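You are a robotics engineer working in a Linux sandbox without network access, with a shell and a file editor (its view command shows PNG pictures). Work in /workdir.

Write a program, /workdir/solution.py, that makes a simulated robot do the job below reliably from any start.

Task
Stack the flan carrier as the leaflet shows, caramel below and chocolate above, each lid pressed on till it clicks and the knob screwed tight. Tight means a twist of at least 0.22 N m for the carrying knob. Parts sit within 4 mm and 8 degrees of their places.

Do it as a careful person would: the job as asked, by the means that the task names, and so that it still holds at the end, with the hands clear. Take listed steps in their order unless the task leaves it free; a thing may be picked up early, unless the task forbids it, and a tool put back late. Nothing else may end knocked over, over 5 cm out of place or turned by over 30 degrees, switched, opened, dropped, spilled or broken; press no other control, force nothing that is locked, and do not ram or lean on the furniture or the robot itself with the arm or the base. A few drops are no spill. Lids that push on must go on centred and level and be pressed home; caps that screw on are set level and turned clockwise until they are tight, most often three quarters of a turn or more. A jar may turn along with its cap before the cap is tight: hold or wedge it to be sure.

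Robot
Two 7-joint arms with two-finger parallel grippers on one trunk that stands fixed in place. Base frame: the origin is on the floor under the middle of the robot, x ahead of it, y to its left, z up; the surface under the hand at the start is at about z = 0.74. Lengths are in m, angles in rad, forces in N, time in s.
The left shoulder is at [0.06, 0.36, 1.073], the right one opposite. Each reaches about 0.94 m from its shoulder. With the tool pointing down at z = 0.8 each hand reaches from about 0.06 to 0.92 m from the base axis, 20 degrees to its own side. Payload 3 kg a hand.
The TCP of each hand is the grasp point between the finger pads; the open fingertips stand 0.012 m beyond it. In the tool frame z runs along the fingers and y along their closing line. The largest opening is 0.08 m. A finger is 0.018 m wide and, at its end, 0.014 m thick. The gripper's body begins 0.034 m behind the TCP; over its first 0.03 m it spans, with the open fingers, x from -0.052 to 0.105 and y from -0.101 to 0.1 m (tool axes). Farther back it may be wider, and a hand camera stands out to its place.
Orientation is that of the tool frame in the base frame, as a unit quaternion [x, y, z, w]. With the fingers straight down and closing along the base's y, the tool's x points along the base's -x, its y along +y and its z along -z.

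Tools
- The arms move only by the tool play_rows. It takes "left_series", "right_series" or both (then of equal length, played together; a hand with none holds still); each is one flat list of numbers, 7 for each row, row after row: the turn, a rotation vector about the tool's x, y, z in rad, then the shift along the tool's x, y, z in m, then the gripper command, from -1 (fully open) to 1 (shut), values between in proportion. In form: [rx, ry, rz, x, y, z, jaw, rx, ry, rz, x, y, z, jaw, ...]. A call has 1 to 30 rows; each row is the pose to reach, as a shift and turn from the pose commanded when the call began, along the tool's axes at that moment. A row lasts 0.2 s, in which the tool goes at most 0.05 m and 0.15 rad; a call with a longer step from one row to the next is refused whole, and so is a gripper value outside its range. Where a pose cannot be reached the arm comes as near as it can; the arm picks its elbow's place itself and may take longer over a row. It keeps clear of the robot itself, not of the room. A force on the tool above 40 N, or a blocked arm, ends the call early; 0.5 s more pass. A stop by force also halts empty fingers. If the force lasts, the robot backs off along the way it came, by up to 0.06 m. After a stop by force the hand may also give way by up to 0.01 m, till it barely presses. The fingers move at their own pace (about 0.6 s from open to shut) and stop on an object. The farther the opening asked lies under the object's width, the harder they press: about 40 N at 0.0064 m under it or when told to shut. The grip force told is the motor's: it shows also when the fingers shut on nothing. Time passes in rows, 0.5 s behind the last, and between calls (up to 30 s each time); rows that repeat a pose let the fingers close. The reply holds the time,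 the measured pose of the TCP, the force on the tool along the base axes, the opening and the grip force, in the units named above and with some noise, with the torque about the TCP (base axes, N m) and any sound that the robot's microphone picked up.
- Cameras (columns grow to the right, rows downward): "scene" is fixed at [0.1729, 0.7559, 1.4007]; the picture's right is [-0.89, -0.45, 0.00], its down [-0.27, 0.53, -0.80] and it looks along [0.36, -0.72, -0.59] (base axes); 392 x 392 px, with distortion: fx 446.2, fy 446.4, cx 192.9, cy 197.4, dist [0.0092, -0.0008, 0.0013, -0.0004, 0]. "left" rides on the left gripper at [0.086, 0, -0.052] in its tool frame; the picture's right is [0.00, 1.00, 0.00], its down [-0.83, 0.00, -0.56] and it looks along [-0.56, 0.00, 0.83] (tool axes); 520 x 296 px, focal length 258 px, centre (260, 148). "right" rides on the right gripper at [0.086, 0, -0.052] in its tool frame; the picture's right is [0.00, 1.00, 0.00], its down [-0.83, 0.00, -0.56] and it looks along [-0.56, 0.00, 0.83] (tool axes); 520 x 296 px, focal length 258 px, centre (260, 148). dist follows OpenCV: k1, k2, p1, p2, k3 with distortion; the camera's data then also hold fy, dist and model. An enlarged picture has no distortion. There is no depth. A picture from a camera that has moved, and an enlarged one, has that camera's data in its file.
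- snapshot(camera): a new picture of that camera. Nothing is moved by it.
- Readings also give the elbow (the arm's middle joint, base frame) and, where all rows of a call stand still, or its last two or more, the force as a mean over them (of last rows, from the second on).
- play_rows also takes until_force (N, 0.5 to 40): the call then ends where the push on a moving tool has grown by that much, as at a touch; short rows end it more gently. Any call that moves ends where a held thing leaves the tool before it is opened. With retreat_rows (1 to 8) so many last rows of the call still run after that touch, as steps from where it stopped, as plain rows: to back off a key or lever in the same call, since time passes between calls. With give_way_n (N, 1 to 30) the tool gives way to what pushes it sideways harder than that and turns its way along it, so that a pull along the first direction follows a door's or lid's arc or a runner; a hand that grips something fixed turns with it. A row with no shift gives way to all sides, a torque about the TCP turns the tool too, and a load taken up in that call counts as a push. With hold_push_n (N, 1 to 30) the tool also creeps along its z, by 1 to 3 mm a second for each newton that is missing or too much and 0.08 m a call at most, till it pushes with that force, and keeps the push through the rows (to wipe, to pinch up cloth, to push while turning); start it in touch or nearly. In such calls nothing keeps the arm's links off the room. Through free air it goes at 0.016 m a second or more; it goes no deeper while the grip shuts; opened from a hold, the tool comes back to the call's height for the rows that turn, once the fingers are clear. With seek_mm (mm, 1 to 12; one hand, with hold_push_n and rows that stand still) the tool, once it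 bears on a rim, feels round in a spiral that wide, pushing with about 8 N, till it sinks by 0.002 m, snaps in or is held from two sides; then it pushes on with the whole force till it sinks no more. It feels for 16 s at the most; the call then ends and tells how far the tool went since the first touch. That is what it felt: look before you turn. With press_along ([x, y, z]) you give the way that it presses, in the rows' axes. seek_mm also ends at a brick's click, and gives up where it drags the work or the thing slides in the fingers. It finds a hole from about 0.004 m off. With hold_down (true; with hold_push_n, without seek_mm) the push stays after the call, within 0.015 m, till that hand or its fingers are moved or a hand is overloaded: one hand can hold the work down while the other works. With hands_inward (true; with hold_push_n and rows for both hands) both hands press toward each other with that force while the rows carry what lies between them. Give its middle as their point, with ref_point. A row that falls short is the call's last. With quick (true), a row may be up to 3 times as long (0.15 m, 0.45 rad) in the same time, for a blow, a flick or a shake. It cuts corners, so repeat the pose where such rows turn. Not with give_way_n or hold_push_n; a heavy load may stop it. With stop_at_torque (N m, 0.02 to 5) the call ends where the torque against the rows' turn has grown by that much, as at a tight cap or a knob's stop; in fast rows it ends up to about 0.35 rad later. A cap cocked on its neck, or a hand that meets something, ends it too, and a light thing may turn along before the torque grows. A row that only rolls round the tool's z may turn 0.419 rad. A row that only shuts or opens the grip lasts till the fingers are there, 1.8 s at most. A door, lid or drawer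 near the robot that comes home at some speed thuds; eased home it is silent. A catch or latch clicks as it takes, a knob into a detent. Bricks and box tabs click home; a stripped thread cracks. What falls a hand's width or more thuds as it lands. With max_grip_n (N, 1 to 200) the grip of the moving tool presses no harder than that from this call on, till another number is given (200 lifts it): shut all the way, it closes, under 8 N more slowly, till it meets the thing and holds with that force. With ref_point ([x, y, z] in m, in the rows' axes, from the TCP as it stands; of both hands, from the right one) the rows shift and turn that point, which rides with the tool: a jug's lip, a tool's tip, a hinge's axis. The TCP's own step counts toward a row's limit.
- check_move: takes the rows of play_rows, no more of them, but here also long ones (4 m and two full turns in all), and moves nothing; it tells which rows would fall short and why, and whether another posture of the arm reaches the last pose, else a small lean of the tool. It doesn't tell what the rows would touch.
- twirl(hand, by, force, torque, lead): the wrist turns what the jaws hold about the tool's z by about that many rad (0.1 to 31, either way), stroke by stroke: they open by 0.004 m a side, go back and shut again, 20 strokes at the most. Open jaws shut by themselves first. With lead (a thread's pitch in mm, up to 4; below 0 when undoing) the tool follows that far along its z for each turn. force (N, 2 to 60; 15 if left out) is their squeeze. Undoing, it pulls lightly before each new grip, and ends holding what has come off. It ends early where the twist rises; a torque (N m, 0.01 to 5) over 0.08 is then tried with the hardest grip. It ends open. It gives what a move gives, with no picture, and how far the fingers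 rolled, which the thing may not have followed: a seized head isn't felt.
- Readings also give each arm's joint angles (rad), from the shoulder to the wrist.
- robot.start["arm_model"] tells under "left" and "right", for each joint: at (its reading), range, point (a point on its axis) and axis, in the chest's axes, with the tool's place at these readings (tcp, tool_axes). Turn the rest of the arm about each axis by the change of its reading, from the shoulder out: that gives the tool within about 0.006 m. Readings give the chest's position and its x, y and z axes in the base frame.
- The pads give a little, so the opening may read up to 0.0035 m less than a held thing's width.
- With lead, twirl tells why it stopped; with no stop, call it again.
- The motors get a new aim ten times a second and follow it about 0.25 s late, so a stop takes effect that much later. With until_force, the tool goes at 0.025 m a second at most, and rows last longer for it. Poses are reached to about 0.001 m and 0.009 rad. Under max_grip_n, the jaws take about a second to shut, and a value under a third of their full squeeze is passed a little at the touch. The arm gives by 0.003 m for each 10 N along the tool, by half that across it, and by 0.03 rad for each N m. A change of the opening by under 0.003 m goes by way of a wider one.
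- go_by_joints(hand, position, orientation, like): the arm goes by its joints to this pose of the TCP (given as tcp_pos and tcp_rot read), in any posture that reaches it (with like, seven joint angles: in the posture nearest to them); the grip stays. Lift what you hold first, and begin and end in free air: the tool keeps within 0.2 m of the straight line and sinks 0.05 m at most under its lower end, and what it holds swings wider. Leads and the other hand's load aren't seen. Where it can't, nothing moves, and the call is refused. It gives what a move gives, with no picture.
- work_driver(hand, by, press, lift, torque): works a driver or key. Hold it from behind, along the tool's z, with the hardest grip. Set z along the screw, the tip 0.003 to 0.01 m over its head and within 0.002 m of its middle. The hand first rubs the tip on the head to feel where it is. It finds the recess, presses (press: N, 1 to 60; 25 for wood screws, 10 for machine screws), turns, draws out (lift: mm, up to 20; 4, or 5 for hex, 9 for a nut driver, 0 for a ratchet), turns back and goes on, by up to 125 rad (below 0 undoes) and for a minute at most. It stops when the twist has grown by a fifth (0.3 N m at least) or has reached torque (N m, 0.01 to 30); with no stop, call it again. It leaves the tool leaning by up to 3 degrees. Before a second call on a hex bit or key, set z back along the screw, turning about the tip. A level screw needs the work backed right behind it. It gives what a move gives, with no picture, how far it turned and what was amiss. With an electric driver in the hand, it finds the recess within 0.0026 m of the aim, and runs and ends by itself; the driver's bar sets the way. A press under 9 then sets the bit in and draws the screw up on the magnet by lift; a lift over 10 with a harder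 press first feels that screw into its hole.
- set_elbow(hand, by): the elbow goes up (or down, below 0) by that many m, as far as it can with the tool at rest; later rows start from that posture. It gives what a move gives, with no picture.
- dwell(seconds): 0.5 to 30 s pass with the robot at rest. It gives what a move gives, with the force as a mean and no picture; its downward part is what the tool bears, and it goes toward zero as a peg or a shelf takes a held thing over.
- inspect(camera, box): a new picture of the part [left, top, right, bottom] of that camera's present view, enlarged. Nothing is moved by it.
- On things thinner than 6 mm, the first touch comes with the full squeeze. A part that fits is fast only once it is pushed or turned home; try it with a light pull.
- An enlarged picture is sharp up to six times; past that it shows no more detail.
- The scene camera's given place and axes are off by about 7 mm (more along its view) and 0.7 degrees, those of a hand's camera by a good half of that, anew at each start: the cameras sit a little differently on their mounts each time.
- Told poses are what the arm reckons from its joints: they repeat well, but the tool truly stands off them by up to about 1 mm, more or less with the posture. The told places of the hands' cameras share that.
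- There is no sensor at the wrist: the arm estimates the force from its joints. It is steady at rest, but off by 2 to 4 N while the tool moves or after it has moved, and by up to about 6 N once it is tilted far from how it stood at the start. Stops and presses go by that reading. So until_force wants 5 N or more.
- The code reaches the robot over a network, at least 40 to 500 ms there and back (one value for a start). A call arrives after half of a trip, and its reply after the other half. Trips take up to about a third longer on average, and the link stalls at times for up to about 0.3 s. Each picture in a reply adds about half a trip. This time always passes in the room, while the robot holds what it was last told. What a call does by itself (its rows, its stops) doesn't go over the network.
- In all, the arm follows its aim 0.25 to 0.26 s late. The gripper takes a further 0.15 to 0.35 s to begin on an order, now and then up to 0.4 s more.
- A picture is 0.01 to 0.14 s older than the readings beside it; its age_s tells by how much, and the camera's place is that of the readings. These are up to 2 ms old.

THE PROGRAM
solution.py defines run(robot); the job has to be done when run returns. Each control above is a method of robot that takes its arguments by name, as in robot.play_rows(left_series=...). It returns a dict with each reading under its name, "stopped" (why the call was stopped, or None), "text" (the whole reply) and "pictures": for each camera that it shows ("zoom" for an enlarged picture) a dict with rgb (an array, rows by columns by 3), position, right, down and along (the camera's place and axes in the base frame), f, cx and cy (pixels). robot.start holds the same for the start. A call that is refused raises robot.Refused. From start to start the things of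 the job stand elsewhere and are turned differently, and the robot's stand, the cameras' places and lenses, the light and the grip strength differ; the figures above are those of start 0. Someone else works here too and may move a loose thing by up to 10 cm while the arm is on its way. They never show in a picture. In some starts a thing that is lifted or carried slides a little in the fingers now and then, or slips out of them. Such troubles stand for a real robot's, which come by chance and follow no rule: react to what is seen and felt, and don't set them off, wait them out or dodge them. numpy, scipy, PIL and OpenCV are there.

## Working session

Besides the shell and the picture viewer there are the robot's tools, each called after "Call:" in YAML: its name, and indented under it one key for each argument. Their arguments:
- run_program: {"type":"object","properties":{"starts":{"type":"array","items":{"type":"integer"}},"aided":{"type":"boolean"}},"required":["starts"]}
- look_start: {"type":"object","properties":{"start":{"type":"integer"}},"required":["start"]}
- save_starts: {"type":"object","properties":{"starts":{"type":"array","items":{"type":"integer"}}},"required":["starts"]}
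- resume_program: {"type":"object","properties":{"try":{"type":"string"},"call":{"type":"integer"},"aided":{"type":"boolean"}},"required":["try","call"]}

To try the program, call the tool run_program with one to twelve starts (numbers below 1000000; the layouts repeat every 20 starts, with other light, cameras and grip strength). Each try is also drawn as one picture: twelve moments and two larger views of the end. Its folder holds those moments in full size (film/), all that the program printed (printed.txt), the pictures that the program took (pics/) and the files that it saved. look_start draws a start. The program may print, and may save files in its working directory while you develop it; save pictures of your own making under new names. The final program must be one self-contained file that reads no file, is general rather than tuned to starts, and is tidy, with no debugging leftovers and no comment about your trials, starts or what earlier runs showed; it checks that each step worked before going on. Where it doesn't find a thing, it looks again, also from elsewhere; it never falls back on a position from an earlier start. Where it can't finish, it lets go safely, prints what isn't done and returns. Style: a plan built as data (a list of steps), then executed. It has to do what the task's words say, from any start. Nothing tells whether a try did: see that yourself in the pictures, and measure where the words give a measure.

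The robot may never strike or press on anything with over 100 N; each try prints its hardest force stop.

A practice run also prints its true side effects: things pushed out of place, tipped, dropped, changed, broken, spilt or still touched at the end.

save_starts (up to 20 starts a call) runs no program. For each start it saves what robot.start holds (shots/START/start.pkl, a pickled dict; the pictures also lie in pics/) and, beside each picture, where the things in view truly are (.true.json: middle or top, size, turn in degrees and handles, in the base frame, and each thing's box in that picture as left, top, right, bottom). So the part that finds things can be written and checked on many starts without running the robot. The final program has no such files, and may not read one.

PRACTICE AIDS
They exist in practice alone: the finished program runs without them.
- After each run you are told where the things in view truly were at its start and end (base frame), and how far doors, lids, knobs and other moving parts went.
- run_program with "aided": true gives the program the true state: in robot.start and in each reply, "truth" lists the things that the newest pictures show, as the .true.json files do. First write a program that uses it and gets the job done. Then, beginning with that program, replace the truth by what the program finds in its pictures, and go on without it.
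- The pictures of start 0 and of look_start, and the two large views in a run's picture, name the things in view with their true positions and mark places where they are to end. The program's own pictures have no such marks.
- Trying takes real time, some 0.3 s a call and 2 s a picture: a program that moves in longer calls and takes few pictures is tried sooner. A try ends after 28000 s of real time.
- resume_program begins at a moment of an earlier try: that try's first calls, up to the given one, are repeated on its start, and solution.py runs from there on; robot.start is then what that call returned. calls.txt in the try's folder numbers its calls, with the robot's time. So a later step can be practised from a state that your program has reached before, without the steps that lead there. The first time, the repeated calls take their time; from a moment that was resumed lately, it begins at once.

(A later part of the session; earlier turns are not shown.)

```bash
cd /workdir; cat src/a_head.py; cat src/b_vision.py
```

```text
"""Stacks the flan carrier: spacers, racks, cups, lids, washer and carrying knob.

The hand cameras survey the table and are calibrated on what they see. Each part is
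found again just before it is gripped, measured in the fingers, set on its measured
place under a force guard, and looked at before the next step begins.
"""
import math
from dataclasses import dataclass, field, replace
from functools import cached_property
from itertools import product
from typing import Optional

import cv2
import numpy as np
from scipy import ndimage
from scipy.optimize import differential_evolution, least_squares
from scipy.sparse.csgraph import connected_components
from scipy.spatial import cKDTree
from scipy.spatial.transform import Rotation

TABLE = 0.74
TAU = 2 * math.pi
UP = np.array([0.0, 0.0, 1.0])
DOWN = np.diag([-1.0, 1.0, -1.0])
rad = math.radians


# ---------------------------------------------------------------- the parts

@dataclass(frozen=True)
class Kind:
    """A part as upright cylinders (radius, bottom, top), with where it is gripped.

    waist is the height of its widest section, by which it is taken when it has toppled;
    a part that is too flat to topple has none.
    """
    name: str
    colour: str
    count: int
    drums: tuple
    radius: float
    height: float
    grip_height: float = 0.0
    grip_width: float = 0.0
    waist: float = 0.0


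RING_OFFSET = 0.048
RING = (0.0286, 0.0241, 0.0016, 0.0038)
CUP_DRUMS = ((0.0247, 0.0406, 0.0395),)
LID_DRUMS = ((0.0292, 0.001, 0.0073), (0.0076, 0.009, 0.022))
KNOB_DRUMS = ((0.0115, 0.0005, 0.02), (0.0075, 0.02, 0.04), (0.0175, 0.04, 0.053))

BASE = Kind("base", "steel", 1, ((0.0757, 0.0075, 0.008), (0.0035, 0.008, 0.136)), 0.076, 0.137)
SHORT = Kind("short spacer", "black", 1, ((0.0096, 0.0004, 0.0197),), 0.01, 0.02, 0.018, 0.02, 0.01)
LONG = Kind("long spacer", "black", 1, ((0.0096, 0.0, 0.039),), 0.01, 0.04, 0.036, 0.02, 0.02)
RACK = Kind("rack", "blue", 2, ((0.0105, 0.0005, 0.0217),), 0.077, 0.022, 0.02, 0.022)
CARAMEL = Kind("caramel cup", "caramel", 3, CUP_DRUMS, 0.027, 0.04, 0.037, 0.054, 0.03)
CHOCOLATE = Kind("chocolate cup", "chocolate", 3, CUP_DRUMS, 0.027, 0.04, 0.037, 0.054, 0.03)
YELLOW = Kind("yellow lid", "yellow", 3, LID_DRUMS, 0.03, 0.023, 0.023, 0.016, 0.004)
RED = Kind("red lid", "red", 3, LID_DRUMS, 0.03, 0.023, 0.023, 0.016, 0.004)
WASHER = Kind("washer", "green", 1, ((0.0132, 0.0, 0.0075),), 0.014, 0.008, 0.0138, 0.028)
KNOB = Kind("knob", "black", 1, KNOB_DRUMS, 0.019, 0.054, 0.0495, 0.037, 0.046)
TIN = Kind("cup's steel", "steel", 6, ((0.0227, 0.0003, 0.02), (0.0268, 0.02, 0.0398)), 0.027, 0.04)
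FINGER = Kind("finger", "black", 2, ((0.0105, 0.0, 0.06),), 0.0105, 0.06)
LOOSE = (SHORT, LONG, RACK, CARAMEL, CHOCOLATE, YELLOW, RED, WASHER, KNOB)


@dataclass(eq=False)
class Part:
    """A part's pose: the middle of its underside and its axes, in the base frame."""
    kind: Kind
    pos: np.ndarray
    rot: np.ndarray = field(default_factory=lambda: np.eye(3))
    score: float = 0.0

    @property
    def yaw(self):
        return math.atan2(self.rot[1, 0], self.rot[0, 0])

    @property
    def axis(self):
        return self.rot[:, 2]

    @property
    def tilt(self):
        return math.atan2(math.hypot(*self.axis[:2]), self.axis[2])

    @property
    def toppled(self):
        return self.tilt > rad(50)

    @property
    def middle(self):
        return self.pos + self.axis * (self.kind.drums[0][1] + self.kind.drums[-1][2]) / 2

    def hold(self, closing=np.zeros(3)):
        """The point at which fingers that close along a line take the part, and its width there."""
        kind, lengthwise = self.kind, abs(self.axis @ closing)
        if not self.toppled:
            return self.pos + self.axis * kind.grip_height, kind.grip_width
        return (self.pos + self.axis * (kind.waist + lengthwise * (kind.height / 2 - kind.waist)),
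                2 * kind.radius * math.sqrt(max(0, 1 - lengthwise ** 2)) + kind.height * lengthwise)

    def follow(self, old, new):
        """This part after the frame that it rides on has gone from old to new."""
        change = new.rot @ old.rot.T
        return replace(self, pos=new.pos + change @ (self.pos - old.pos), rot=change @ self.rot)


class Trouble(Exception):
    """An attempt at a step did not work."""


class FellShort(Trouble):
    """A hand did not get where it was sent."""


class Astray(Trouble):
    """A part has left the fingers and is not known to be at its place."""

    def __init__(self, part, why):
        super().__init__(f"the {part.kind.name} {why}")
        self.part = part


def best(parts):
    return max(parts, key=lambda part: part.score)


def turn(vector):
    return Rotation.from_rotvec(vector).as_matrix()


def spin(yaw):
    return turn([0.0, 0.0, yaw])


def heading(angle):
    return np.array([math.cos(angle), math.sin(angle), 0.0])


def wrap(angle, period=TAU):
    return (angle + period / 2) % period - period / 2


def gap(a, b):
    """Distance of two points seen from above."""
    return math.hypot(a[0] - b[0], a[1] - b[1])


def at_height(point, z):
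    return np.array([point[0], point[1], z])


def circle(radius, count):
    angles = np.linspace(0, TAU, count, endpoint=False)
    return radius * np.stack([np.cos(angles), np.sin(angles), 0 * angles], 1)

# ---------------------------------------------------------------- pictures

# Per colour: hue range, least saturation, brightness range (1 is the table's), and
# the mix of red, green and blue that falls off across the part's outline.
COLOURS = {
    "red": ((-40, 18), 0.3, (0.47, 9), (1, -1, 0)),
    "caramel": ((22, 39), 0.5, (0.45, 9), (1, 0, -1)),
    "yellow": ((36, 60), 0.36, (0.45, 9), (0.5, 0.5, -1)),
    "green": ((75, 195), 0.2, (0.2, 9), (-0.5, 1, -0.5)),
    "blue": ((205, 250), 0.3, (0.2, 1.45), (-0.7, -0.3, 1)),
    "chocolate": ((-45, 30), 0.17, (0, 0.6), (-0.2, -0.4, -0.4)),
    "black": ((-60, 300), 0.0, (0, 0.55), (-0.33, -0.33, -0.33)),
}
DARK = ("chocolate", "black")


class Lens:
    """What has been learnt about one hand camera: its colour cast and its mounting."""

    def __init__(self):
        self.white = None
        self.shift = np.zeros(3)
        self.twist = np.zeros(3)

    def balance(self, pictures):
        """Takes the commonest light colour, the table's, as white."""
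        pixels = np.concatenate([p["rgb"][40:200:4, 120:400:4].reshape(-1, 3) for p in pictures])
        light = pixels.mean(1)
        low, high = np.percentile(light, (50, 90))
        self.white = np.median(pixels[(light >= low) & (light <= high)], 0)


def camera_of(picture):
    """The camera's place, and its axes as rows, as the robot tells them."""
    axes = np.array([picture["right"], picture["down"], picture["along"]], float)
    return np.array(picture["position"], float), Rotation.from_matrix(axes).as_matrix()


class View:
    """One picture with its camera and the fingers that stand in it."""

    def __init__(self, picture, lens, fingers=()):
        self.lens, self.fingers = lens, fingers
        self.rgb = (picture["rgb"] / lens.white).astype(np.float32)
        self.height, self.width = self.rgb.shape[:2]
        self.told_eye, self.told_axes = camera_of(picture)
        self.f = float(picture["f"])
        self.centre = np.array([picture["cx"], picture["cy"]], float) - 0.5
        self.masks = {}
        self.remount()

    def remount(self):
        self.eye = self.told_eye + self.lens.shift @ self.told_axes
        self.axes = turn(self.lens.twist) @ self.told_axes

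    def project(self, points):
        local = (points - self.eye) @ self.axes.T
        return self.centre + self.f * local[..., :2] / np.maximum(local[..., 2:], 1e-3)

    def rays(self, pixels):
        flat = (pixels - self.centre) / self.f
        return np.concatenate([flat, np.ones_like(flat[..., :1])], -1) @ self.axes

    def on_level(self, pixel, z):
        ray = self.rays(np.asarray(pixel, float))
        return self.eye + ray * (z - self.eye[2]) / min(ray[2], -1e-3)

    def scale(self, point):
        """Pixels per metre at a point."""
        return self.f / max((point - self.eye) @ self.axes[2], 0.02)

    def inside(self, pixels, border=2):
        return ((pixels >= border) & (pixels < [self.width - border, self.height - border])).all(-1)

    def sample(self, image, pixels):
        return cv2.remap(image, pixels.astype(np.float32), None, cv2.INTER_LINEAR,
                         borderMode=cv2.BORDER_REPLICATE)

    @cached_property
    def hsv(self):
        """Hue, saturation and brightness, with shadows wider than a part evened out."""
        hue, saturation, value = cv2.split(
            cv2.cvtColor(cv2.GaussianBlur(self.rgb, (0, 0), 0.7), cv2.COLOR_RGB2HSV))
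        size = int(np.clip(0.085 * self.scale(self.on_level(self.centre, TABLE + 0.06)), 45, 181))
        shade = cv2.morphologyEx(value, cv2.MORPH_CLOSE, np.ones((size, size)))
        return (hue + 60) % 360 - 60, saturation, value / cv2.blur(shade, (15, 15)).clip(0.6, 1.0)

    def mask(self, colour):
        if colour not in self.masks:
            hue, saturation, value = self.hsv
            hues, least, values, _ = COLOURS[colour]
            found = ((hue >= hues[0]) & (hue <= hues[1]) & (saturation >= least)
                     & (value >= values[0]) & (value <= values[1]))
            if colour == "black":
                found &= saturation * value < 0.14
            self.masks[colour] = found.astype(np.float32)
        return self.masks[colour]


# ---------------------------------------------------------------- fitting outlines

def solids(kind, whole=False):
    """A part's bodies as (centre, outer radius, inner radius, bottom, top).

    A cup is known by its flan alone; whole asks for the steel round it too.
    """
    if whole and kind.drums is CUP_DRUMS:
        return [(np.zeros(3), kind.radius, 0.0, 0.0, kind.height)]
    bodies = [(np.zeros(3), r, 0.0, low, high) for r, low, high in kind.drums]
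    if kind is RACK:
        bodies += [(centre, *RING) for centre in circle(RING_OFFSET, 3)]
    return bodies


def hits(part, eye, rays, limit=1e3, whole=False):
    """Which rays from the eye meet the part within limit times their length."""
    start, rays = (eye - part.pos) @ part.rot, rays @ part.rot
    fall = np.where(np.abs(rays[:, 2]) < 1e-6, 1e-6, rays[:, 2])
    met = np.zeros(len(rays), bool)
    for centre, outer, inner, low, high in solids(part.kind, whole):
        enter, leave = np.sort([(z - start[2]) / fall for z in (low, high)], 0).clip(0, limit)
        a, b = [(start - centre)[:2] + rays[:, :2] * t[:, None] for t in (enter, leave)]
        share = np.clip(-(a * (b - a)).sum(1) / (((b - a) ** 2).sum(1) + 1e-12), 0, 1)
        nearest = np.linalg.norm(a + (b - a) * share[:, None], axis=1)
        farthest = np.maximum(np.linalg.norm(a, axis=1), np.linalg.norm(b, axis=1))
        met |= (enter < leave) & (nearest < outer) & (farthest > inner)
    return met


def outline(part, view, others=()):
    """The points of a part's silhouette that nothing hides, their pixels and outward normals."""
    eye = (view.eye - part.pos) @ part.rot
    points, outward, along = [], [], []
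    for centre, outer, inner, low, high in solids(part.kind):
        to_eye = eye - centre
        bearing = math.atan2(to_eye[1], to_eye[0])
        half = math.acos(min(1.0, outer / max(math.hypot(*to_eye[:2]), 1e-6)))
        angles = np.linspace(-math.pi, math.pi, int(24 + outer * 1200), endpoint=False)
        radial = np.stack([np.cos(bearing + angles), np.sin(bearing + angles), 0 * angles], 1)
        rims = [(outer, 1, np.where(np.abs(angles) < half, low, high))]
        if inner:
            rims.append((inner, -1, np.where(np.abs(angles) < half, high, low)))
        for radius, sign, z in rims:
            points.append(centre + radius * radial + np.outer(z, UP))
            outward.append(sign * radial)
            along.append(np.cross(UP, radial))
        z = np.arange(low + 0.0015, high - 0.001, 0.002)
        for side in (-half, half) if half > 0.3 else ():
            points.append(centre + outer * heading(bearing + side) + np.outer(z, UP))
            outward.append(np.tile(heading(bearing + side), (len(z), 1)))
            along.append(np.tile(UP, (len(z), 1)))
    points, outward, along = (np.concatenate(v) @ part.rot.T for v in (points, outward, along))
    points += part.pos
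    pixels = view.project(points)
    tangent, out = [view.project(points + 1e-4 * d) - pixels for d in (along, outward)]
    normals = tangent[:, ::-1] * [1, -1] / (np.linalg.norm(tangent, axis=1)[:, None] + 1e-12)
    normals *= np.sign((normals * out).sum(1))[:, None]
    keep = view.inside(pixels)
    beside = view.rays(pixels + normals * 0.0008 * view.scale(part.pos))
    single = part.kind is BASE or len(solids(part.kind)) == 1
    for body in view.fingers if single else (part, *view.fingers):
        keep &= ~hits(body, view.eye, beside)
    for other in others:
        if other.kind is not part.kind or np.linalg.norm(other.pos - part.pos) > 0.02:
            keep &= ~hits(other, view.eye, points - view.eye, 0.99, True)
    return points[keep], pixels[keep], normals[keep]


def find_edges(view, colour, pixels, normals, reach):
    """Per outline point, how far along its normal the edge lies, and whether there is one."""
    steps = np.arange(-reach - 2, reach + 2.01, 0.5)
    across = normals[:, ::-1] * [1, -1]
    lines = pixels[:, None] + steps[None, :, None] * normals[:, None]
    left, middle, right = (view.sample(view.rgb, lines + k * across[:, None]) for k in (-1, 0, 1))
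    profile = (left + middle + right) / 3
    if colour not in ("steel", *DARK):
        profile /= profile.mean(2, keepdims=True) * 0.8 + 0.2
    slope = ndimage.gaussian_filter1d(profile, 1.6, axis=1, order=1) * 2
    favour = np.exp(-0.5 * (steps / reach) ** 2) * (np.abs(steps) <= reach)
    if colour == "steel":
        crossing = ndimage.gaussian_filter1d(left - right, 1.6, axis=1)
        strength = np.linalg.norm(slope, axis=2) - np.linalg.norm(crossing, axis=2)
        least = 0.015
    else:
        strength, least = -slope @ np.array(COLOURS[colour][3]), 0.02
        favour = favour * (0.15 + view.sample(view.mask(colour), lines - 2 * normals[:, None]))
    found = np.argmax(strength * favour, 1).clip(1, len(steps) - 2)
    rows = np.arange(len(found))
    for _ in range(3):
        rise = strength[rows, found + 1] - strength[rows, found - 1]
        peak = strength[rows, found] >= np.maximum(strength[rows, found + 1], strength[rows, found - 1])
        found = np.where(peak, found, found + np.sign(rise).astype(int)).clip(1, len(steps) - 2)
    inner, top, outer = (strength[rows, found + k] for k in (-1, 0, 1))
    offset = steps[found] + 0.25 * (inner - outer) / np.minimum(inner - 2 * top + outer, -1e-9)
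    return offset, (top > least) & (top >= inner) & (top >= outer)


def level_freedom(kind):
    """What may change about a part that stands on the table."""
< truncated lines 359-465 >
...unt, _, stats, centres = cv2.connectedComponentsWithStats(
        (view.mask(kind.colour) > 0).astype(np.uint8))
    for label in range(1, count):
        area = stats[label, cv2.CC_STAT_AREA]
        if area < 20:
            continue
        part = Part(kind, np.zeros(3))
        part.pos = at_height(view.on_level(centres[label], z + part.middle[2]), z)
        if gap(part.pos, view.eye) > 0.8:
            continue
        rough = area / view.scale(part.pos) ** 2 / (kind.radius * (kind.radius + kind.height / 2))
        if kind is RACK and 0.08 < rough < 1.5:
            part = best(fit(rack_matches(part, view, span=span)[0], [view], "xyc") for span in (0, 0.04))
            part.score *= min(1.0, 2.5 * coverage(part, view)[0])
        elif kind is not RACK and 0.5 < rough < 6 and 0.5 < area / (coverage(part, view)[1] + 1) < 1.8:
            part = fit(part, [view])
            shown, expected = coverage(part, view)
            part.score *= shown * min(1.0, 1.25 * expected / area)
        if part.score > 0.4 and view.inside(view.project(part.middle), 6):
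            found.append(part)
    return found


def edge_field(image):
    """Per pixel a complex number: its size tells an edge, its angle is twice that of the edge's normal."""
    image = cv2.GaussianBlur(image, (0, 0), 0.8)
    slope = cv2.Sobel(image, cv2.CV_32F, 1, 0) + 1j * cv2.Sobel(image, cv2.CV_32F, 0, 1)
    square = (slope ** 2).sum(2)
    return square / (np.abs(square) + 0.05)


def plate_map(view, grid):
    """How well a circle of the base plate's size fits round each point of a level grid."""
    cell = gap(grid[0, 0], grid[0, 1])
    pixels = view.project(grid)
    edges = edge_field(view.sample(view.rgb, pixels)) * view.inside(pixels, 4)
    span = np.arange(-int(BASE.radius / cell) - 3, int(BASE.radius / cell) + 4) * cell
    offset = span[None] + 1j * span[:, None]
    ring = np.exp(-0.5 * ((np.abs(offset) - BASE.radius) / cell) ** 2)
    ring = ring / ring.sum() * np.exp(2j * np.angle(offset))
    return sum(cv2.filter2D(np.float32(a), -1, np.float32(b), borderType=cv2.BORDER_CONSTANT)
               for a, b in ((edges.real, ring.real), (edges.imag, ring.imag)))


def plate_matches(views, around, span):
    """The likeliest places of the bare base within span of a point."""
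    grid = level_grid(at_height(around, TABLE + 0.008), span + BASE.radius, 0.0025)
    votes = sum(np.maximum(plate_map(view, grid), 0) ** 2 for view in views)
    return [Part(BASE, at_height(grid[index], TABLE)) for index in peaks(ndimage.gaussian_filter(votes, 1))]


# ---------------------------------------------------------------- parts that have fallen

def evidence(view, colour, known):
    """Per pixel, how much it speaks for (1) or against (-1) one more part of a colour."""
    pixels = np.stack(np.meshgrid(np.arange(0, view.width, 2), np.arange(0, view.height, 2)), -1)
    rays = view.rays(pixels.reshape(-1, 2))

    def covered(parts):
        met = sum((hits(part, view.eye, rays, whole=True) for part in parts), np.zeros(len(rays)))
        met = cv2.dilate(met.reshape(pixels.shape[:2]), np.ones((3, 3)))
        return cv2.resize(met, (view.width, view.height)) > 0

    known = [*known, *view.fingers]
    alike = DARK if colour in DARK else (colour,)
    shown = view.mask(colour) > 0
    worth = np.where(shown, 1, np.where(covered(known), -0.3, -1))
    return np.float32(worth * ~(shown & covered(part for part in known if part.kind.colour in alike)))


def suspects(kind, around, views, worths):
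    """The points round a place on which the evidence of most views meets, low ones first."""
    level = level_grid(at_height(around, TABLE), 0.2, 0.004)
    grid = np.stack([level + z * UP for z in np.arange(0.002, 0.17, 0.004)])
    votes = np.zeros(grid.shape[:3])
    for view, worth in zip(views, worths):
        pixels = view.project(grid.reshape(-1, len(level), 3))
        votes += (view.sample(worth, pixels).clip(0) * view.inside(pixels)).reshape(votes.shape)
    votes = ndimage.gaussian_filter(votes ** 3, max(2, kind.height / 0.016), mode="constant")
    votes *= 1 - 2 * np.abs(grid[..., 2] - TABLE - 0.025)
    return [grid[index] for index in peaks(votes, 20)
            if votes[index] > 0.2 and sum(view.inside(view.project(grid[index]), 10) for view in views) > 1]


def underside(part):
    """The height of a part's lowest point over the table."""
    return min((part.pos + part.rot @ centre)[2] + z * part.axis[2] - outer * math.sin(part.tilt)
               for centre, outer, _, *ends in solids(part.kind, True) for z in ends) - TABLE


def pose_at(kind, point, views, worths):
    """The pose of any tilt, near a point, in which a part best covers the evidence for it.

    No part sinks into the table, and a toppled one lies on it or on the base plate.
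    """
    size = math.hypot(kind.radius, kind.height / 2)
    square = level_grid(np.zeros(3), 1.4 * size, size / (25 if kind is RACK else 14))[..., :2]
    windows = []
    for view, worth in zip(views, worths):
        pixels = view.project(point) + square * view.scale(point)
        values = (view.sample(worth, pixels) * view.inside(pixels)).ravel()
        windows.append((view.eye, view.rays(pixels.reshape(-1, 2)), values.clip(0), (-values).clip(0)))

    def posed(values):
        part = Part(kind, point + values[:3] * size, Rotation.from_euler("ZYZ", values[3:]).as_matrix())
        part.pos = 2 * part.pos - part.middle
        low = underside(part)
        part.pos[2] += np.clip(low, 0, 0.008 if part.toppled else 1) - low
        common, total = 0.0, 1.0
        for eye, rays, pro, contra in windows:
            met = hits(part, eye, rays)
            common, total = common + pro[met].sum(), total + pro.sum() + contra[met].sum()
        return replace(part, score=common / total + 0.02 * part.toppled)

    topples = kind.waist and kind.drums is not CUP_DRUMS
    ranges = [(0, 49), (51, 90), (90, 180)][:min(len(kind.drums) + 1, 3) if topples else 1]
    return best(posed(differential_evolution(
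        lambda values: -posed(values).score, [(-0.5, 0.5)] * 3 + [(0, 8), np.radians(tilts), (0, 3)],
        maxiter=50, popsize=8, tol=0.005, polish=False, seed=0).x) for tilts in ranges)


def strays_by_colour(kind, around, views, known):
    """Yields the parts of a kind round a place that have toppled, lean or lie on something."""
    worths = [evidence(view, kind.colour, known) for view in views]
    for spot in suspects(kind, around, views, worths)[:4]:
        part = pose_at(kind, spot, views, worths)
        log("   suspect", spot, part, round(math.degrees(part.tilt)))  #D
        if part.score > 0.6 and not part.toppled:
            part = fit(part, views, "zab" + level_freedom(kind), others=known)
            if part.score > 0.5 and underside(part) > -0.005 and (part.tilt > rad(6) or underside(part) > 0.004):
                yield part
        elif part.score > 0.6:
            yield part


def steel_edges(part, view):
    """Points on the rims and sides of a part that a view shows, and what the edge field is to be there."""
    x, y, _ = (view.eye - part.pos) @ part.rot
    points, along = [], []
    for _, outer, _, low, high in solids(part.kind):
        rim, half = circle(outer, 20), math.acos(outer / max(outer, math.hypot(x, y)))
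        z = np.outer(np.linspace(low + 0.004, high - 0.004, 3), UP)
        points += [rim + low * UP, rim + high * UP, *(outer * heading(math.atan2(y, x) + side) + z
                                                      for side in (-half, half))]
        along += [np.cross(UP, rim), np.cross(UP, rim), np.tile(outer * UP, (6, 1))]
    points, along = part.pos + np.concatenate(points) @ part.rot.T, np.concatenate(along) @ part.rot.T
    shown = ~hits(part, view.eye, points - view.eye, 0.98)
    line = (view.project(points + 0.01 * along) - view.project(points))[shown] @ [1, 1j]
    return points[shown], -line / line.conj()


def toppled_cups(around, views, known):
    """Yields the cups round a place that lie on their side or stand on their head, by their steel."""
    fields = [cv2.GaussianBlur(np.float32(np.dstack([edges.real, edges.imag])), (0, 0), 1.0)
              for edges in (edge_field(view.rgb) for view in views)]
    shifts, guesses = level_grid(np.zeros(3), 0.03, 0.003).reshape(-1, 3), []
    for tile in level_grid(at_height(around, TABLE), 0.15, 0.06).reshape(-1, 3):
        free = np.all([np.linalg.norm((tile + shifts - part.middle)[:, :2], axis=1) > part.kind.radius + 0.012
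                       for part in known], 0)
        for yaw, tilt in [(0, 180), *product(range(0, 360, 20), (77, 90))] if free.any() else ():
            part = Part(TIN, tile, spin(rad(yaw)) @ turn([0, rad(tilt), 0]))
            part.pos = 2 * tile - at_height(part.middle, TABLE + underside(part))
            votes, count = np.zeros((2, len(shifts)))
            for view, edges in zip(views, fields):
                points, expected = steel_edges(part, view)
                pixels = view.project(points + shifts[:, None])
                inside = view.inside(pixels)
                votes += ((view.sample(edges, pixels) @ [1, 1j] * expected.conj()).real.clip(0) * inside).sum(1)
                count += inside.sum(1)
            votes *= free / np.maximum(count, 150)
            guesses.append(replace(part, pos=part.pos + shifts[votes.argmax()], score=votes.max()))
    guesses = sorted(guesses, key=lambda guess: -guess.score)[:16]
    parts = [fit(guess, views, "xyc", (0.003, 0.002), others=known) for guess in guesses]
    parts = [replace(part, score=part.score + guess.score) for part, guess in zip(parts, guesses)]
    yield from sorted((part for part in parts if part.score > 0.87), key=lambda part: -part.score)


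# ---------------------------------------------------------------- the survey

def gather(views, kinds):
    """Joins the sightings of all views into parts; returns each with its sightings."""
    groups = []
    for view in views:
        for kind in kinds:
            for part in detect(view, kind):
                for group in groups:
                    if group[0][1].kind is kind and gap(group[0][1].pos, part.pos) < 0.02:
                        group.append((view, part))
                        break
                else:
                    groups.append([(view, part)])
    joined = []
    for group in groups:
        centre = np.median([part.pos for _, part in group], 0)
        group = [(view, part) for view, part in group if gap(part.pos, centre) < 0.014]
        if group:
            weight = sum(part.score ** 3 for _, part in group)
            joined.append((replace(best(part for _, part in group), pos=centre, score=weight), group))
    joined.sort(key=lambda entry: -entry[0].score)
    kept = []
    for part, group in joined:
        if all(gap(part.pos, other.pos) > 0.03 for other, _ in kept):
            kept.append((part, group))
    return kept


def calibrate(lenses, sightings):
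    """Finds how the cameras sit on their mounts from parts seen in several views."""
    sightings = [group for group in sightings if len(group) > 2]
    views = list({id(view): view for group in sightings for view, _ in group}.values())
    for _ in range(2):
        seen = [(views.index(view), n, part.middle[2], *view.project(part.middle))
                for n, group in enumerate(sightings) for view, part in group]
        seen = np.array(seen)
        which, spot = seen[:, 0].astype(int), seen[:, 1].astype(int)

        def misses(values):
            for lens, mount in zip(lenses, values[:6 * len(lenses)].reshape(-1, 6)):
                lens.shift, lens.twist = mount[:3] / 1000, mount[3:] / 500
            points = np.c_[values[6 * len(lenses):].reshape(-1, 2)[spot] / 1000, seen[:, 2]]
            result = np.zeros((len(seen), 2))
            for n, view in enumerate(views):
                view.remount()
                result[which == n] = view.project(points[which == n]) - seen[which == n, 3:]
            return np.r_[result.ravel() / 0.5, values[:6 * len(lenses)] / 8]

        first = np.concatenate([np.r_[lens.shift * 1000, lens.twist * 500] for lens in lenses]
                               + [np.median([p.pos[:2] for _, p in group], 0) * 1000
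                                  for group in sightings])
        misses(least_squares(misses, first, loss="soft_l1", max_nfev=40).x)
        spots = [np.median([view.on_level(pixel, z) for view, z, pixel in
                            ((views[int(r[0])], r[2], r[3:]) for r in seen[spot == n])], 0)
                 for n in range(len(sightings))]
        sightings = [[(view, fit(Part(part.kind, at_height(centre, TABLE), part.rot), [view],
                                 level_freedom(part.kind), (0.004, 0.0015)))
                      for view, part in group] for centre, group in zip(spots, sightings)]


def stereo(first, second):
    """Points of whatever two views from side by side both show."""
    if (second.eye - first.eye) @ first.axes[0] < 0:
        first, second = second, first
    baseline = np.linalg.norm(second.eye - first.eye)
    right = (second.eye - first.eye) / baseline
    down = np.cross(first.axes[2], right)
    u, v = np.meshgrid(np.arange(-128, first.width + 128), np.arange(first.height))
    flat = (np.stack([u, v], -1) - first.centre) / first.f
    rays = flat @ [right, down] + np.cross(right, down)
    pixels = [view.project(view.eye + rays) for view in (first, second)]
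    one, two = [(view.sample(view.rgb, grid) * 150).clip(0, 255).astype(np.uint8)
                for view, grid in zip((first, second), pixels)]
    matcher = cv2.StereoSGBM_create(0, 128, 5, 600, 2400, 1, 0, 12, 60, 1)
    shift = matcher.compute(one, two) / 16
    back = matcher.compute(cv2.flip(two, 1), cv2.flip(one, 1))[:, ::-1] / 16
    match = (u + 128 - np.rint(shift).astype(int)).clip(0, u.shape[1] - 1)
    slope = cv2.Sobel(cv2.GaussianBlur(np.float32(one), (0, 0), 1), cv2.CV_32F, 1, 0)
    good = ((shift > 12) & (np.abs(back[v, match] - shift) < 1)
            & (np.linalg.norm(slope, axis=2) > 20)
            & first.inside(pixels[0], 4) & second.inside(pixels[1][v, match], 4))
    return first.eye + rays[good] * (first.f * baseline / shift[good])[:, None]


def standing(points, cell=0.008):
    """Thins stereo points to one per cell, keeping only what rises from the table."""
    corner = np.array([0.1, -1.0, TABLE + 0.022])
    counts, _ = np.histogramdd((points - corner) / cell,
                               [np.arange(n + 1) for n in (140, 250, 42)])
    filled = counts >= 3
    labels, _ = ndimage.label(ndimage.binary_dilation(filled, iterations=2))
    return corner + (np.argwhere(filled & np.isin(labels, labels[:, :, :3])) + 0.5) * cell


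def without_specks(cloud, least=25):
    """The points of a cloud that belong to clusters of some size."""
    tree = cKDTree(cloud)
    _, labels = connected_components(tree.sparse_distance_matrix(tree, 0.0145))
    return cloud[np.bincount(labels)[labels] >= least]
```

```bash
cd /workdir; sed -n 195,310p src/b_vision.py
```

```text
    return offset, (top > least) & (top >= inner) & (top >= outer)


def level_freedom(kind):
    """What may change about a part that stands on the table."""
    return "xyc" if kind is RACK else "xy"


def fit(part, views, freedom="xy", reaches=(0.006, 0.003, 0.0012), riders=(), others=()):
    """Moves a part till its outline lies on the edges in the views.

    freedom names what may change: shifts x, y, z and turns a, b, c about those axes.
    Riders move with the part and are fitted too; others only hide it. The outline
    may swell or shrink a little, as blur and light make it seem to.
    Edges are sought within each reach in turn. The score is the share of the outline
    that edges confirm to within half the last reach.
    """
    free = ["xyzabc".index(letter) for letter in freedom]
    first = part
    for reach in reaches:
        group = [part] + [rider.follow(first, part) for rider in riders]
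        found, total = [], 0
        for view in views:
            for member in group:
                points, pixels, normals = outline(member, view, [*group, *others])
                if len(points):
                    scale = view.scale(member.middle)
                    offset, good = find_edges(view, member.kind.colour, pixels, normals,
                                              max(reach * scale, 3.0))
                    edges = pixels + offset[:, None] * normals
                    found.append((view, points[good] - part.pos, edges[good], normals[good],
                                  max(reaches[-1] / 4 * scale, 0.5)))
                    total += len(points)
        if sum(len(entry[1]) for entry in found) < 8:
            return replace(part, score=0.0)

        def motion(values):
            change = np.zeros(6)
            change[free] = values[1:]
            return part.pos + change[:3] / 1000, turn(change[3:] / 30)

        def misses(values):
            pos, rot = motion(values)
            swell = 1.5 * math.tanh(values[0])
            return np.concatenate([np.full(6, values[0] / 2)] + [
                ((view.project(pos + points @ rot.T) - edges) * normals).sum(1) / noise + swell
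                for view, points, edges, normals, noise in found])

        result = least_squares(misses, np.zeros(1 + len(free)), loss="cauchy",
                               f_scale=max(1.0, reach * 500), max_nfev=15, ftol=1e-4)
        pos, rot = motion(result.x)
        part = Part(part.kind, pos, rot @ part.rot, np.sum(np.abs(result.fun[6:]) < 2) / total)
    return part


def coverage(part, view, others=()):
    """The share of the part's unhidden silhouette that shows its colour, and that area."""
    _, pixels, _ = outline(part, view)
    if len(pixels) < 8:
        return 0.0, 0.0
    low, high = pixels.min(0), pixels.max(0)
    grid = np.stack(np.meshgrid(*np.linspace(low, high, 40).T), -1)
    rays = view.rays(grid.reshape(-1, 2)) * view.f / view.scale(part.middle)
    within = hits(part, view.eye, rays)
    for other in (*others, *view.fingers):
        within &= ~hits(other, view.eye, rays, 0.9, True)
    if not within.any():
        return 0.0, 0.0
    shown = view.sample(view.mask(part.kind.colour), grid).ravel()[within].mean()
    return shown, within.mean() * np.prod(high - low)


def convincing(part, view, others=()):
    """Whether outline and colour together bear out a fitted part."""
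    shown = coverage(part, view, others)[0]
    log("   seen", part, f"cover {shown:.2f}")  #D
    return min(part.score, shown) > 0.3 and part.score + shown > 1.1


def peaks(votes, count=4):
    """The indices of the highest summits of a map."""
    summits = votes == ndimage.maximum_filter(votes, 7)
    return [tuple(index) for index in np.argwhere(summits)[np.argsort(-votes[summits])[:count]]]


def level_grid(centre, span, cell):
    steps = np.arange(-span, span + cell / 2, cell)
    x, y = np.meshgrid(steps, steps)
    return centre + np.stack([x, y, 0 * x], -1)


def rack_matches(rack, view, riders=(), span=0.0):
    """Poses within span of a rack in which it and its riders lie best on their colours."""
    grid = level_grid(rack.pos, span, 0.005)
    turns = [spin(rad(angle)) for angle in range(0, 360 if riders else 120, 4)]
    votes = np.zeros((len(turns), *grid.shape[:2]))
    for part in (rack, *riders):
        marks = np.concatenate([centre + circle(outer - 0.0025, 16) + high * UP
                                for centre, outer, _, _, high in solids(part.kind)])
        marks = part.pos - rack.pos + marks @ part.rot.T
        mask = cv2.GaussianBlur(view.mask(part.kind.colour), (0, 0), 0.003 * view.scale(part.pos))
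        for vote, rot in zip(votes, turns):
            pixels = view.project(grid.reshape(-1, 1, 3) + marks @ rot.T)
            vote += view.sample(mask, pixels).sum(1).reshape(vote.shape)
    return [Part(RACK, grid[index], turns[votes.argmax(0)[index]] @ rack.rot)
            for index in peaks(votes.max(0))]


def detect(view, kind, z=TABLE):
    """All parts of one kind that stand upright at height z in a view."""
    found = []
    count, _, stats, centres = cv2.connectedComponentsWithStats(
        (view.mask(kind.colour) > 0).astype(np.uint8))
    for label in range(1, count):
        area = stats[label, cv2.CC_STAT_AREA]
        if area < 20:
```

```bash
cd /workdir; cat src/c_arm.py
```

```text
# ---------------------------------------------------------------- the arms

@dataclass(frozen=True, eq=False)
class Pose:
    """A place of the TCP. At yaw 0 the camera is on the robot's side; tilt is about the closing line."""
    pos: np.ndarray
    yaw: float = 0.0
    tilt: float = 0.0

    @cached_property
    def rot(self):
        return spin(self.yaw) @ turn([0.0, self.tilt, 0.0]) @ DOWN

    def at(self, z):
        return replace(self, pos=at_height(self.pos, z))

    def raised(self, by):
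        return self.at(self.pos[2] + by)

    def backed(self, by):
        return replace(self, pos=self.pos - by * self.rot[:, 2])

    def swung(self, centre, angle):
        return Pose(centre + spin(angle) @ (self.pos - centre), self.yaw + angle, self.tilt)

    @property
    def lowest(self):
        """The height of the hand's lowest corner over the table, leaving out the fingers."""
        return self.pos[2] + (CORNERS @ self.rot[2]).min() - TABLE

    def toward(self, goal, step, swing=0.12):
        """Even steps from here to a goal."""
        shift, yaw, tilt = goal.pos - self.pos, goal.yaw - self.yaw, goal.tilt - self.tilt
        count = math.ceil(max(np.linalg.norm(shift) / step, math.hypot(yaw, tilt) / swing, 1))
        return [Pose(self.pos + shift * share, self.yaw + yaw * share, self.tilt + tilt * share)
                for share in np.arange(1, count + 1) / count]


# The hand as boxes in its own axes: body, bracket, camera and wrist.
HAND = (((-0.024, -0.102, -0.1), (0.024, 0.102, -0.034)),
        ((-0.053, -0.018, -0.09), (0.0, 0.018, -0.044)),
        ((0.0, -0.023, -0.1), (0.107, 0.023, -0.038)),
        ((-0.06, -0.06, -0.28), (0.06, 0.06, -0.1)))
CAMERA = np.array([0.086, 0.0, -0.052])
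CORNERS = np.array([corner for box in HAND for corner in product(*zip(*box))])


def clearance(poses, points, opening, load=None):
    """The least distance of the hand, with its load, from the points and the table in any of the poses."""
    boxes = [*HAND, ((-0.011, -opening / 2 - 0.024, -0.034), (0.011, opening / 2 + 0.024, -0.008)),
             ((-0.009, -opening / 2 - 0.014, -0.008), (0.009, opening / 2 + 0.014, 0.012))]
    if load:
        boxes.append(((-load.radius, -load.radius, 0.0), (load.radius, load.radius, load.grip_height)))
    least = 0.05
    for pose in poses:
        least = min(least, pose.lowest)
        local = (points[(np.abs(points - pose.pos)[:, :2] < 0.3).all(1)] - pose.pos) @ pose.rot
        for low, high in boxes if len(local) else ():
            outside = np.maximum(low - local, local - high)
            depth = np.minimum(outside.max(1), 0)
            least = min(least, (np.linalg.norm(outside.clip(0), axis=1) + depth).min())
    return least


class Arm:
    """One arm with its gripper and camera.

    held is the gripped part where it now is, lean the tilt of the hand that makes it upright,
    gripped the opening at which the fingers last came to rest on something.
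    """

    def __init__(self, robot, side):
        self.robot, self.side = robot, side
        self.sign = 1 if side == "left" else -1
        self.shoulder = np.add(robot.start["chest position"], [0.06, 0.36 * self.sign, 0.0])
        self.lens = Lens()
        self.jaw = -1.0
        self.held = None
        self.lean = self.gripped = 0.0
        self.heard = ""
        self.read(robot.start)
        eye, axes = camera_of(robot.start["pictures"][side])
        self.mount = axes @ (self.pos - eye), axes @ self.rot

    def load_at(self, pos, rot):
        return self.held.follow(Part(FINGER, self.pos, self.rot), Part(FINGER, pos, rot))

    def place(self, pos, rot):
        if self.held:
            self.held = self.load_at(pos, rot)
        self.pos, self.rot = pos, rot

    def read(self, reply):
        self.place(np.array(reply[self.side + "_tcp_pos"], float),
                   Rotation.from_quat(reply[self.side + "_tcp_rot"]).as_matrix())
        self.force = np.array(reply[self.side + "_contact_force"], float)  #D
        self.joints = reply[self.side + "_joint angles"]
        self.twist = reply[self.side + "_torque"][2]
        self.width = reply[self.side + "_gripper_width"]
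        self.heard += "".join(line for line in reply["text"].splitlines() if line.startswith("heard"))
        trace(self, reply)  #D
        return reply

    def azimuth(self, point):
        return math.atan2(point[1] - self.shoulder[1], point[0] - self.shoulder[0])

    def unwound(self, yaw, point):
        """The yaw counted as the wrist, whose range is lopsided, has to take it."""
        middle = self.azimuth(point) - self.sign * rad(45)
        return middle + wrap(yaw - middle)

    @property
    def pose(self):
        yaw = self.unwound(math.atan2(-self.rot[0, 1], self.rot[1, 1]), self.pos)
        return Pose(self.pos, yaw, math.asin(-self.rot[:, 2] @ heading(yaw)))

    def reaches(self, pose):
        axis = pose.rot[:, 2]
        wrist = pose.pos - 0.207 * axis - self.shoulder
        stretch = math.hypot(wrist @ axis, np.linalg.norm(np.cross(wrist, axis)) - 0.088)
        azimuth = self.azimuth(pose.pos)
        twist = pose.yaw - azimuth + self.sign * rad(45)
        return 0.235 < stretch < 0.708 and abs(twist) < rad(152) and axis @ heading(azimuth) > -0.48

    def pose_for(self, point, yaw):
        """The pose, at a yaw, that puts the underside of the held part at a point."""
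        pose = Pose(point, yaw, self.lean)
        return replace(pose, pos=2 * point - self.load_at(point, pose.rot).pos)

    def play(self, poses, **options):
        """Plays one row for each pose; a row that would be too long goes as far as it may."""
        rows, row = [], np.zeros(6)
        for pose in poses:
            step = np.r_[Rotation.from_matrix(self.rot.T @ pose.rot).as_rotvec(),
                         self.rot.T @ (pose.pos - self.pos)] - row
            row = row + step / max(1, np.linalg.norm(step[:3]) / 0.145, np.linalg.norm(step[3:]) / 0.048)
            rows += [*row, self.jaw]
        return self.play_rows(rows, **options)

    def play_rows(self, rows, **options):
        reply = self.read(self.robot.play_rows(
            **{self.side + "_series": [float(value) for value in rows]}, **options))
        if self.held and self.width < 0.65 * self.gripped:
            lost = self.held
            log("SLIP", self.side, lost, self.pos, reply["stopped"])  #D
            self.let_go(self.gripped + 0.012 - self.width)
            raise Astray(lost, "slipped out of the fingers")
        return reply

    def stay(self, rows=1, **options):
        return self.play_rows([0, 0, 0, 0, 0, 0, self.jaw] * rows, **options)

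    def move(self, *goals, step=0.04, rest=1, **options):
        """Goes through the goals in straight lines and rests for some rows; returns the last reply."""
        route = [self.pose]
        for goal in goals:
            route += route[-1].toward(goal, step)
        route = route[1:] + route[-1:] * rest
        for first in range(0, len(route), 25):
            reply = self.play(route[first:first + 25], **options)
            if reply["stopped"]:
                break
        return reply

    def go(self, *goals):
        """Moves through free air, and checks that the hand has arrived."""
        stopped = self.move(*goals, rest=2)["stopped"]
        if not stopped and np.linalg.norm(self.pos - goals[-1].pos) > 0.01:
            self.move(self.pose.at(max(self.pos[2], goals[-1].pos[2])), goals[-1], rest=2)
        if np.linalg.norm(self.pos - goals[-1].pos) > 0.01:
            raise FellShort(f"the {self.side} hand did not get where it was sent")

    @property
    def clicked(self):
        return self.heard.rfind("snap") > self.heard.rfind("pop")

    @property
    def elbow_is_out(self):
        """An elbow that has drifted sideways winds the shoulder up to its stop."""
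        return abs(self.joints[2]) > 0.6

    def raise_elbow(self):
        log("elbow", self.side, self.joints)  #D
        self.read(self.robot.set_elbow(hand=self.side, by=0.3))

    def settle(self, goal):
        """Works off what a move has left over."""
        for share in (0.9, 0.7, 0.7):
            if gap(self.pos, goal.pos) < 0.0004:
                break
            self.move(replace(goal, pos=self.pos + share * (goal.pos - self.pos)), step=0.003)

    def feel(self, *goals, step=0.005, expected=0.0):
        """Moves slowly through the goals, or to a touch; tells whether it touched.

        A stop farther than expected from the end counts as a touch only if it repeats.
        """
        for _ in range(5):
            before = self.pos
            if not self.move(*goals, step=step, until_force=6)["stopped"]:
                return False
            goals = goals[-1:]
            if (np.linalg.norm(self.pos - before) < 0.003
                    or np.linalg.norm(self.pos - goals[0].pos) < expected):
                break
            self.move(self.pose.raised(0.001))
        return True

    def set_opening(self, width):
        self.jaw = float(np.clip(1 - width / 0.04, -1, 1))

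    def dwell(self, seconds):
        self.read(self.robot.dwell(seconds=seconds))

    def shut(self, **options):
        self.set_opening(0)
        self.stay(2, **options)
        self.gripped = self.width

    def let_go(self, margin=0.012):
        self.held = None
        self.set_opening(self.width + margin)
        self.stay(2)

    def snapshot(self):
        """A picture, and where the fingers stand in it. The camera's place also tells the hand's."""
        picture = traced(self.robot.snapshot(camera=self.side))["pictures"][self.side]
        eye, axes = camera_of(picture)
        self.place(eye + self.mount[0] @ axes, axes.T @ self.mount[1])
        upright = self.rot @ DOWN
        fingers = [Part(FINGER, self.pos + self.rot @ [0, y * (self.width / 2 + 0.007), 0.013], upright)
                   for y in (-1, 1)]
        return picture, self.lens, fingers

    def look(self):
        return View(*self.snapshot())
```

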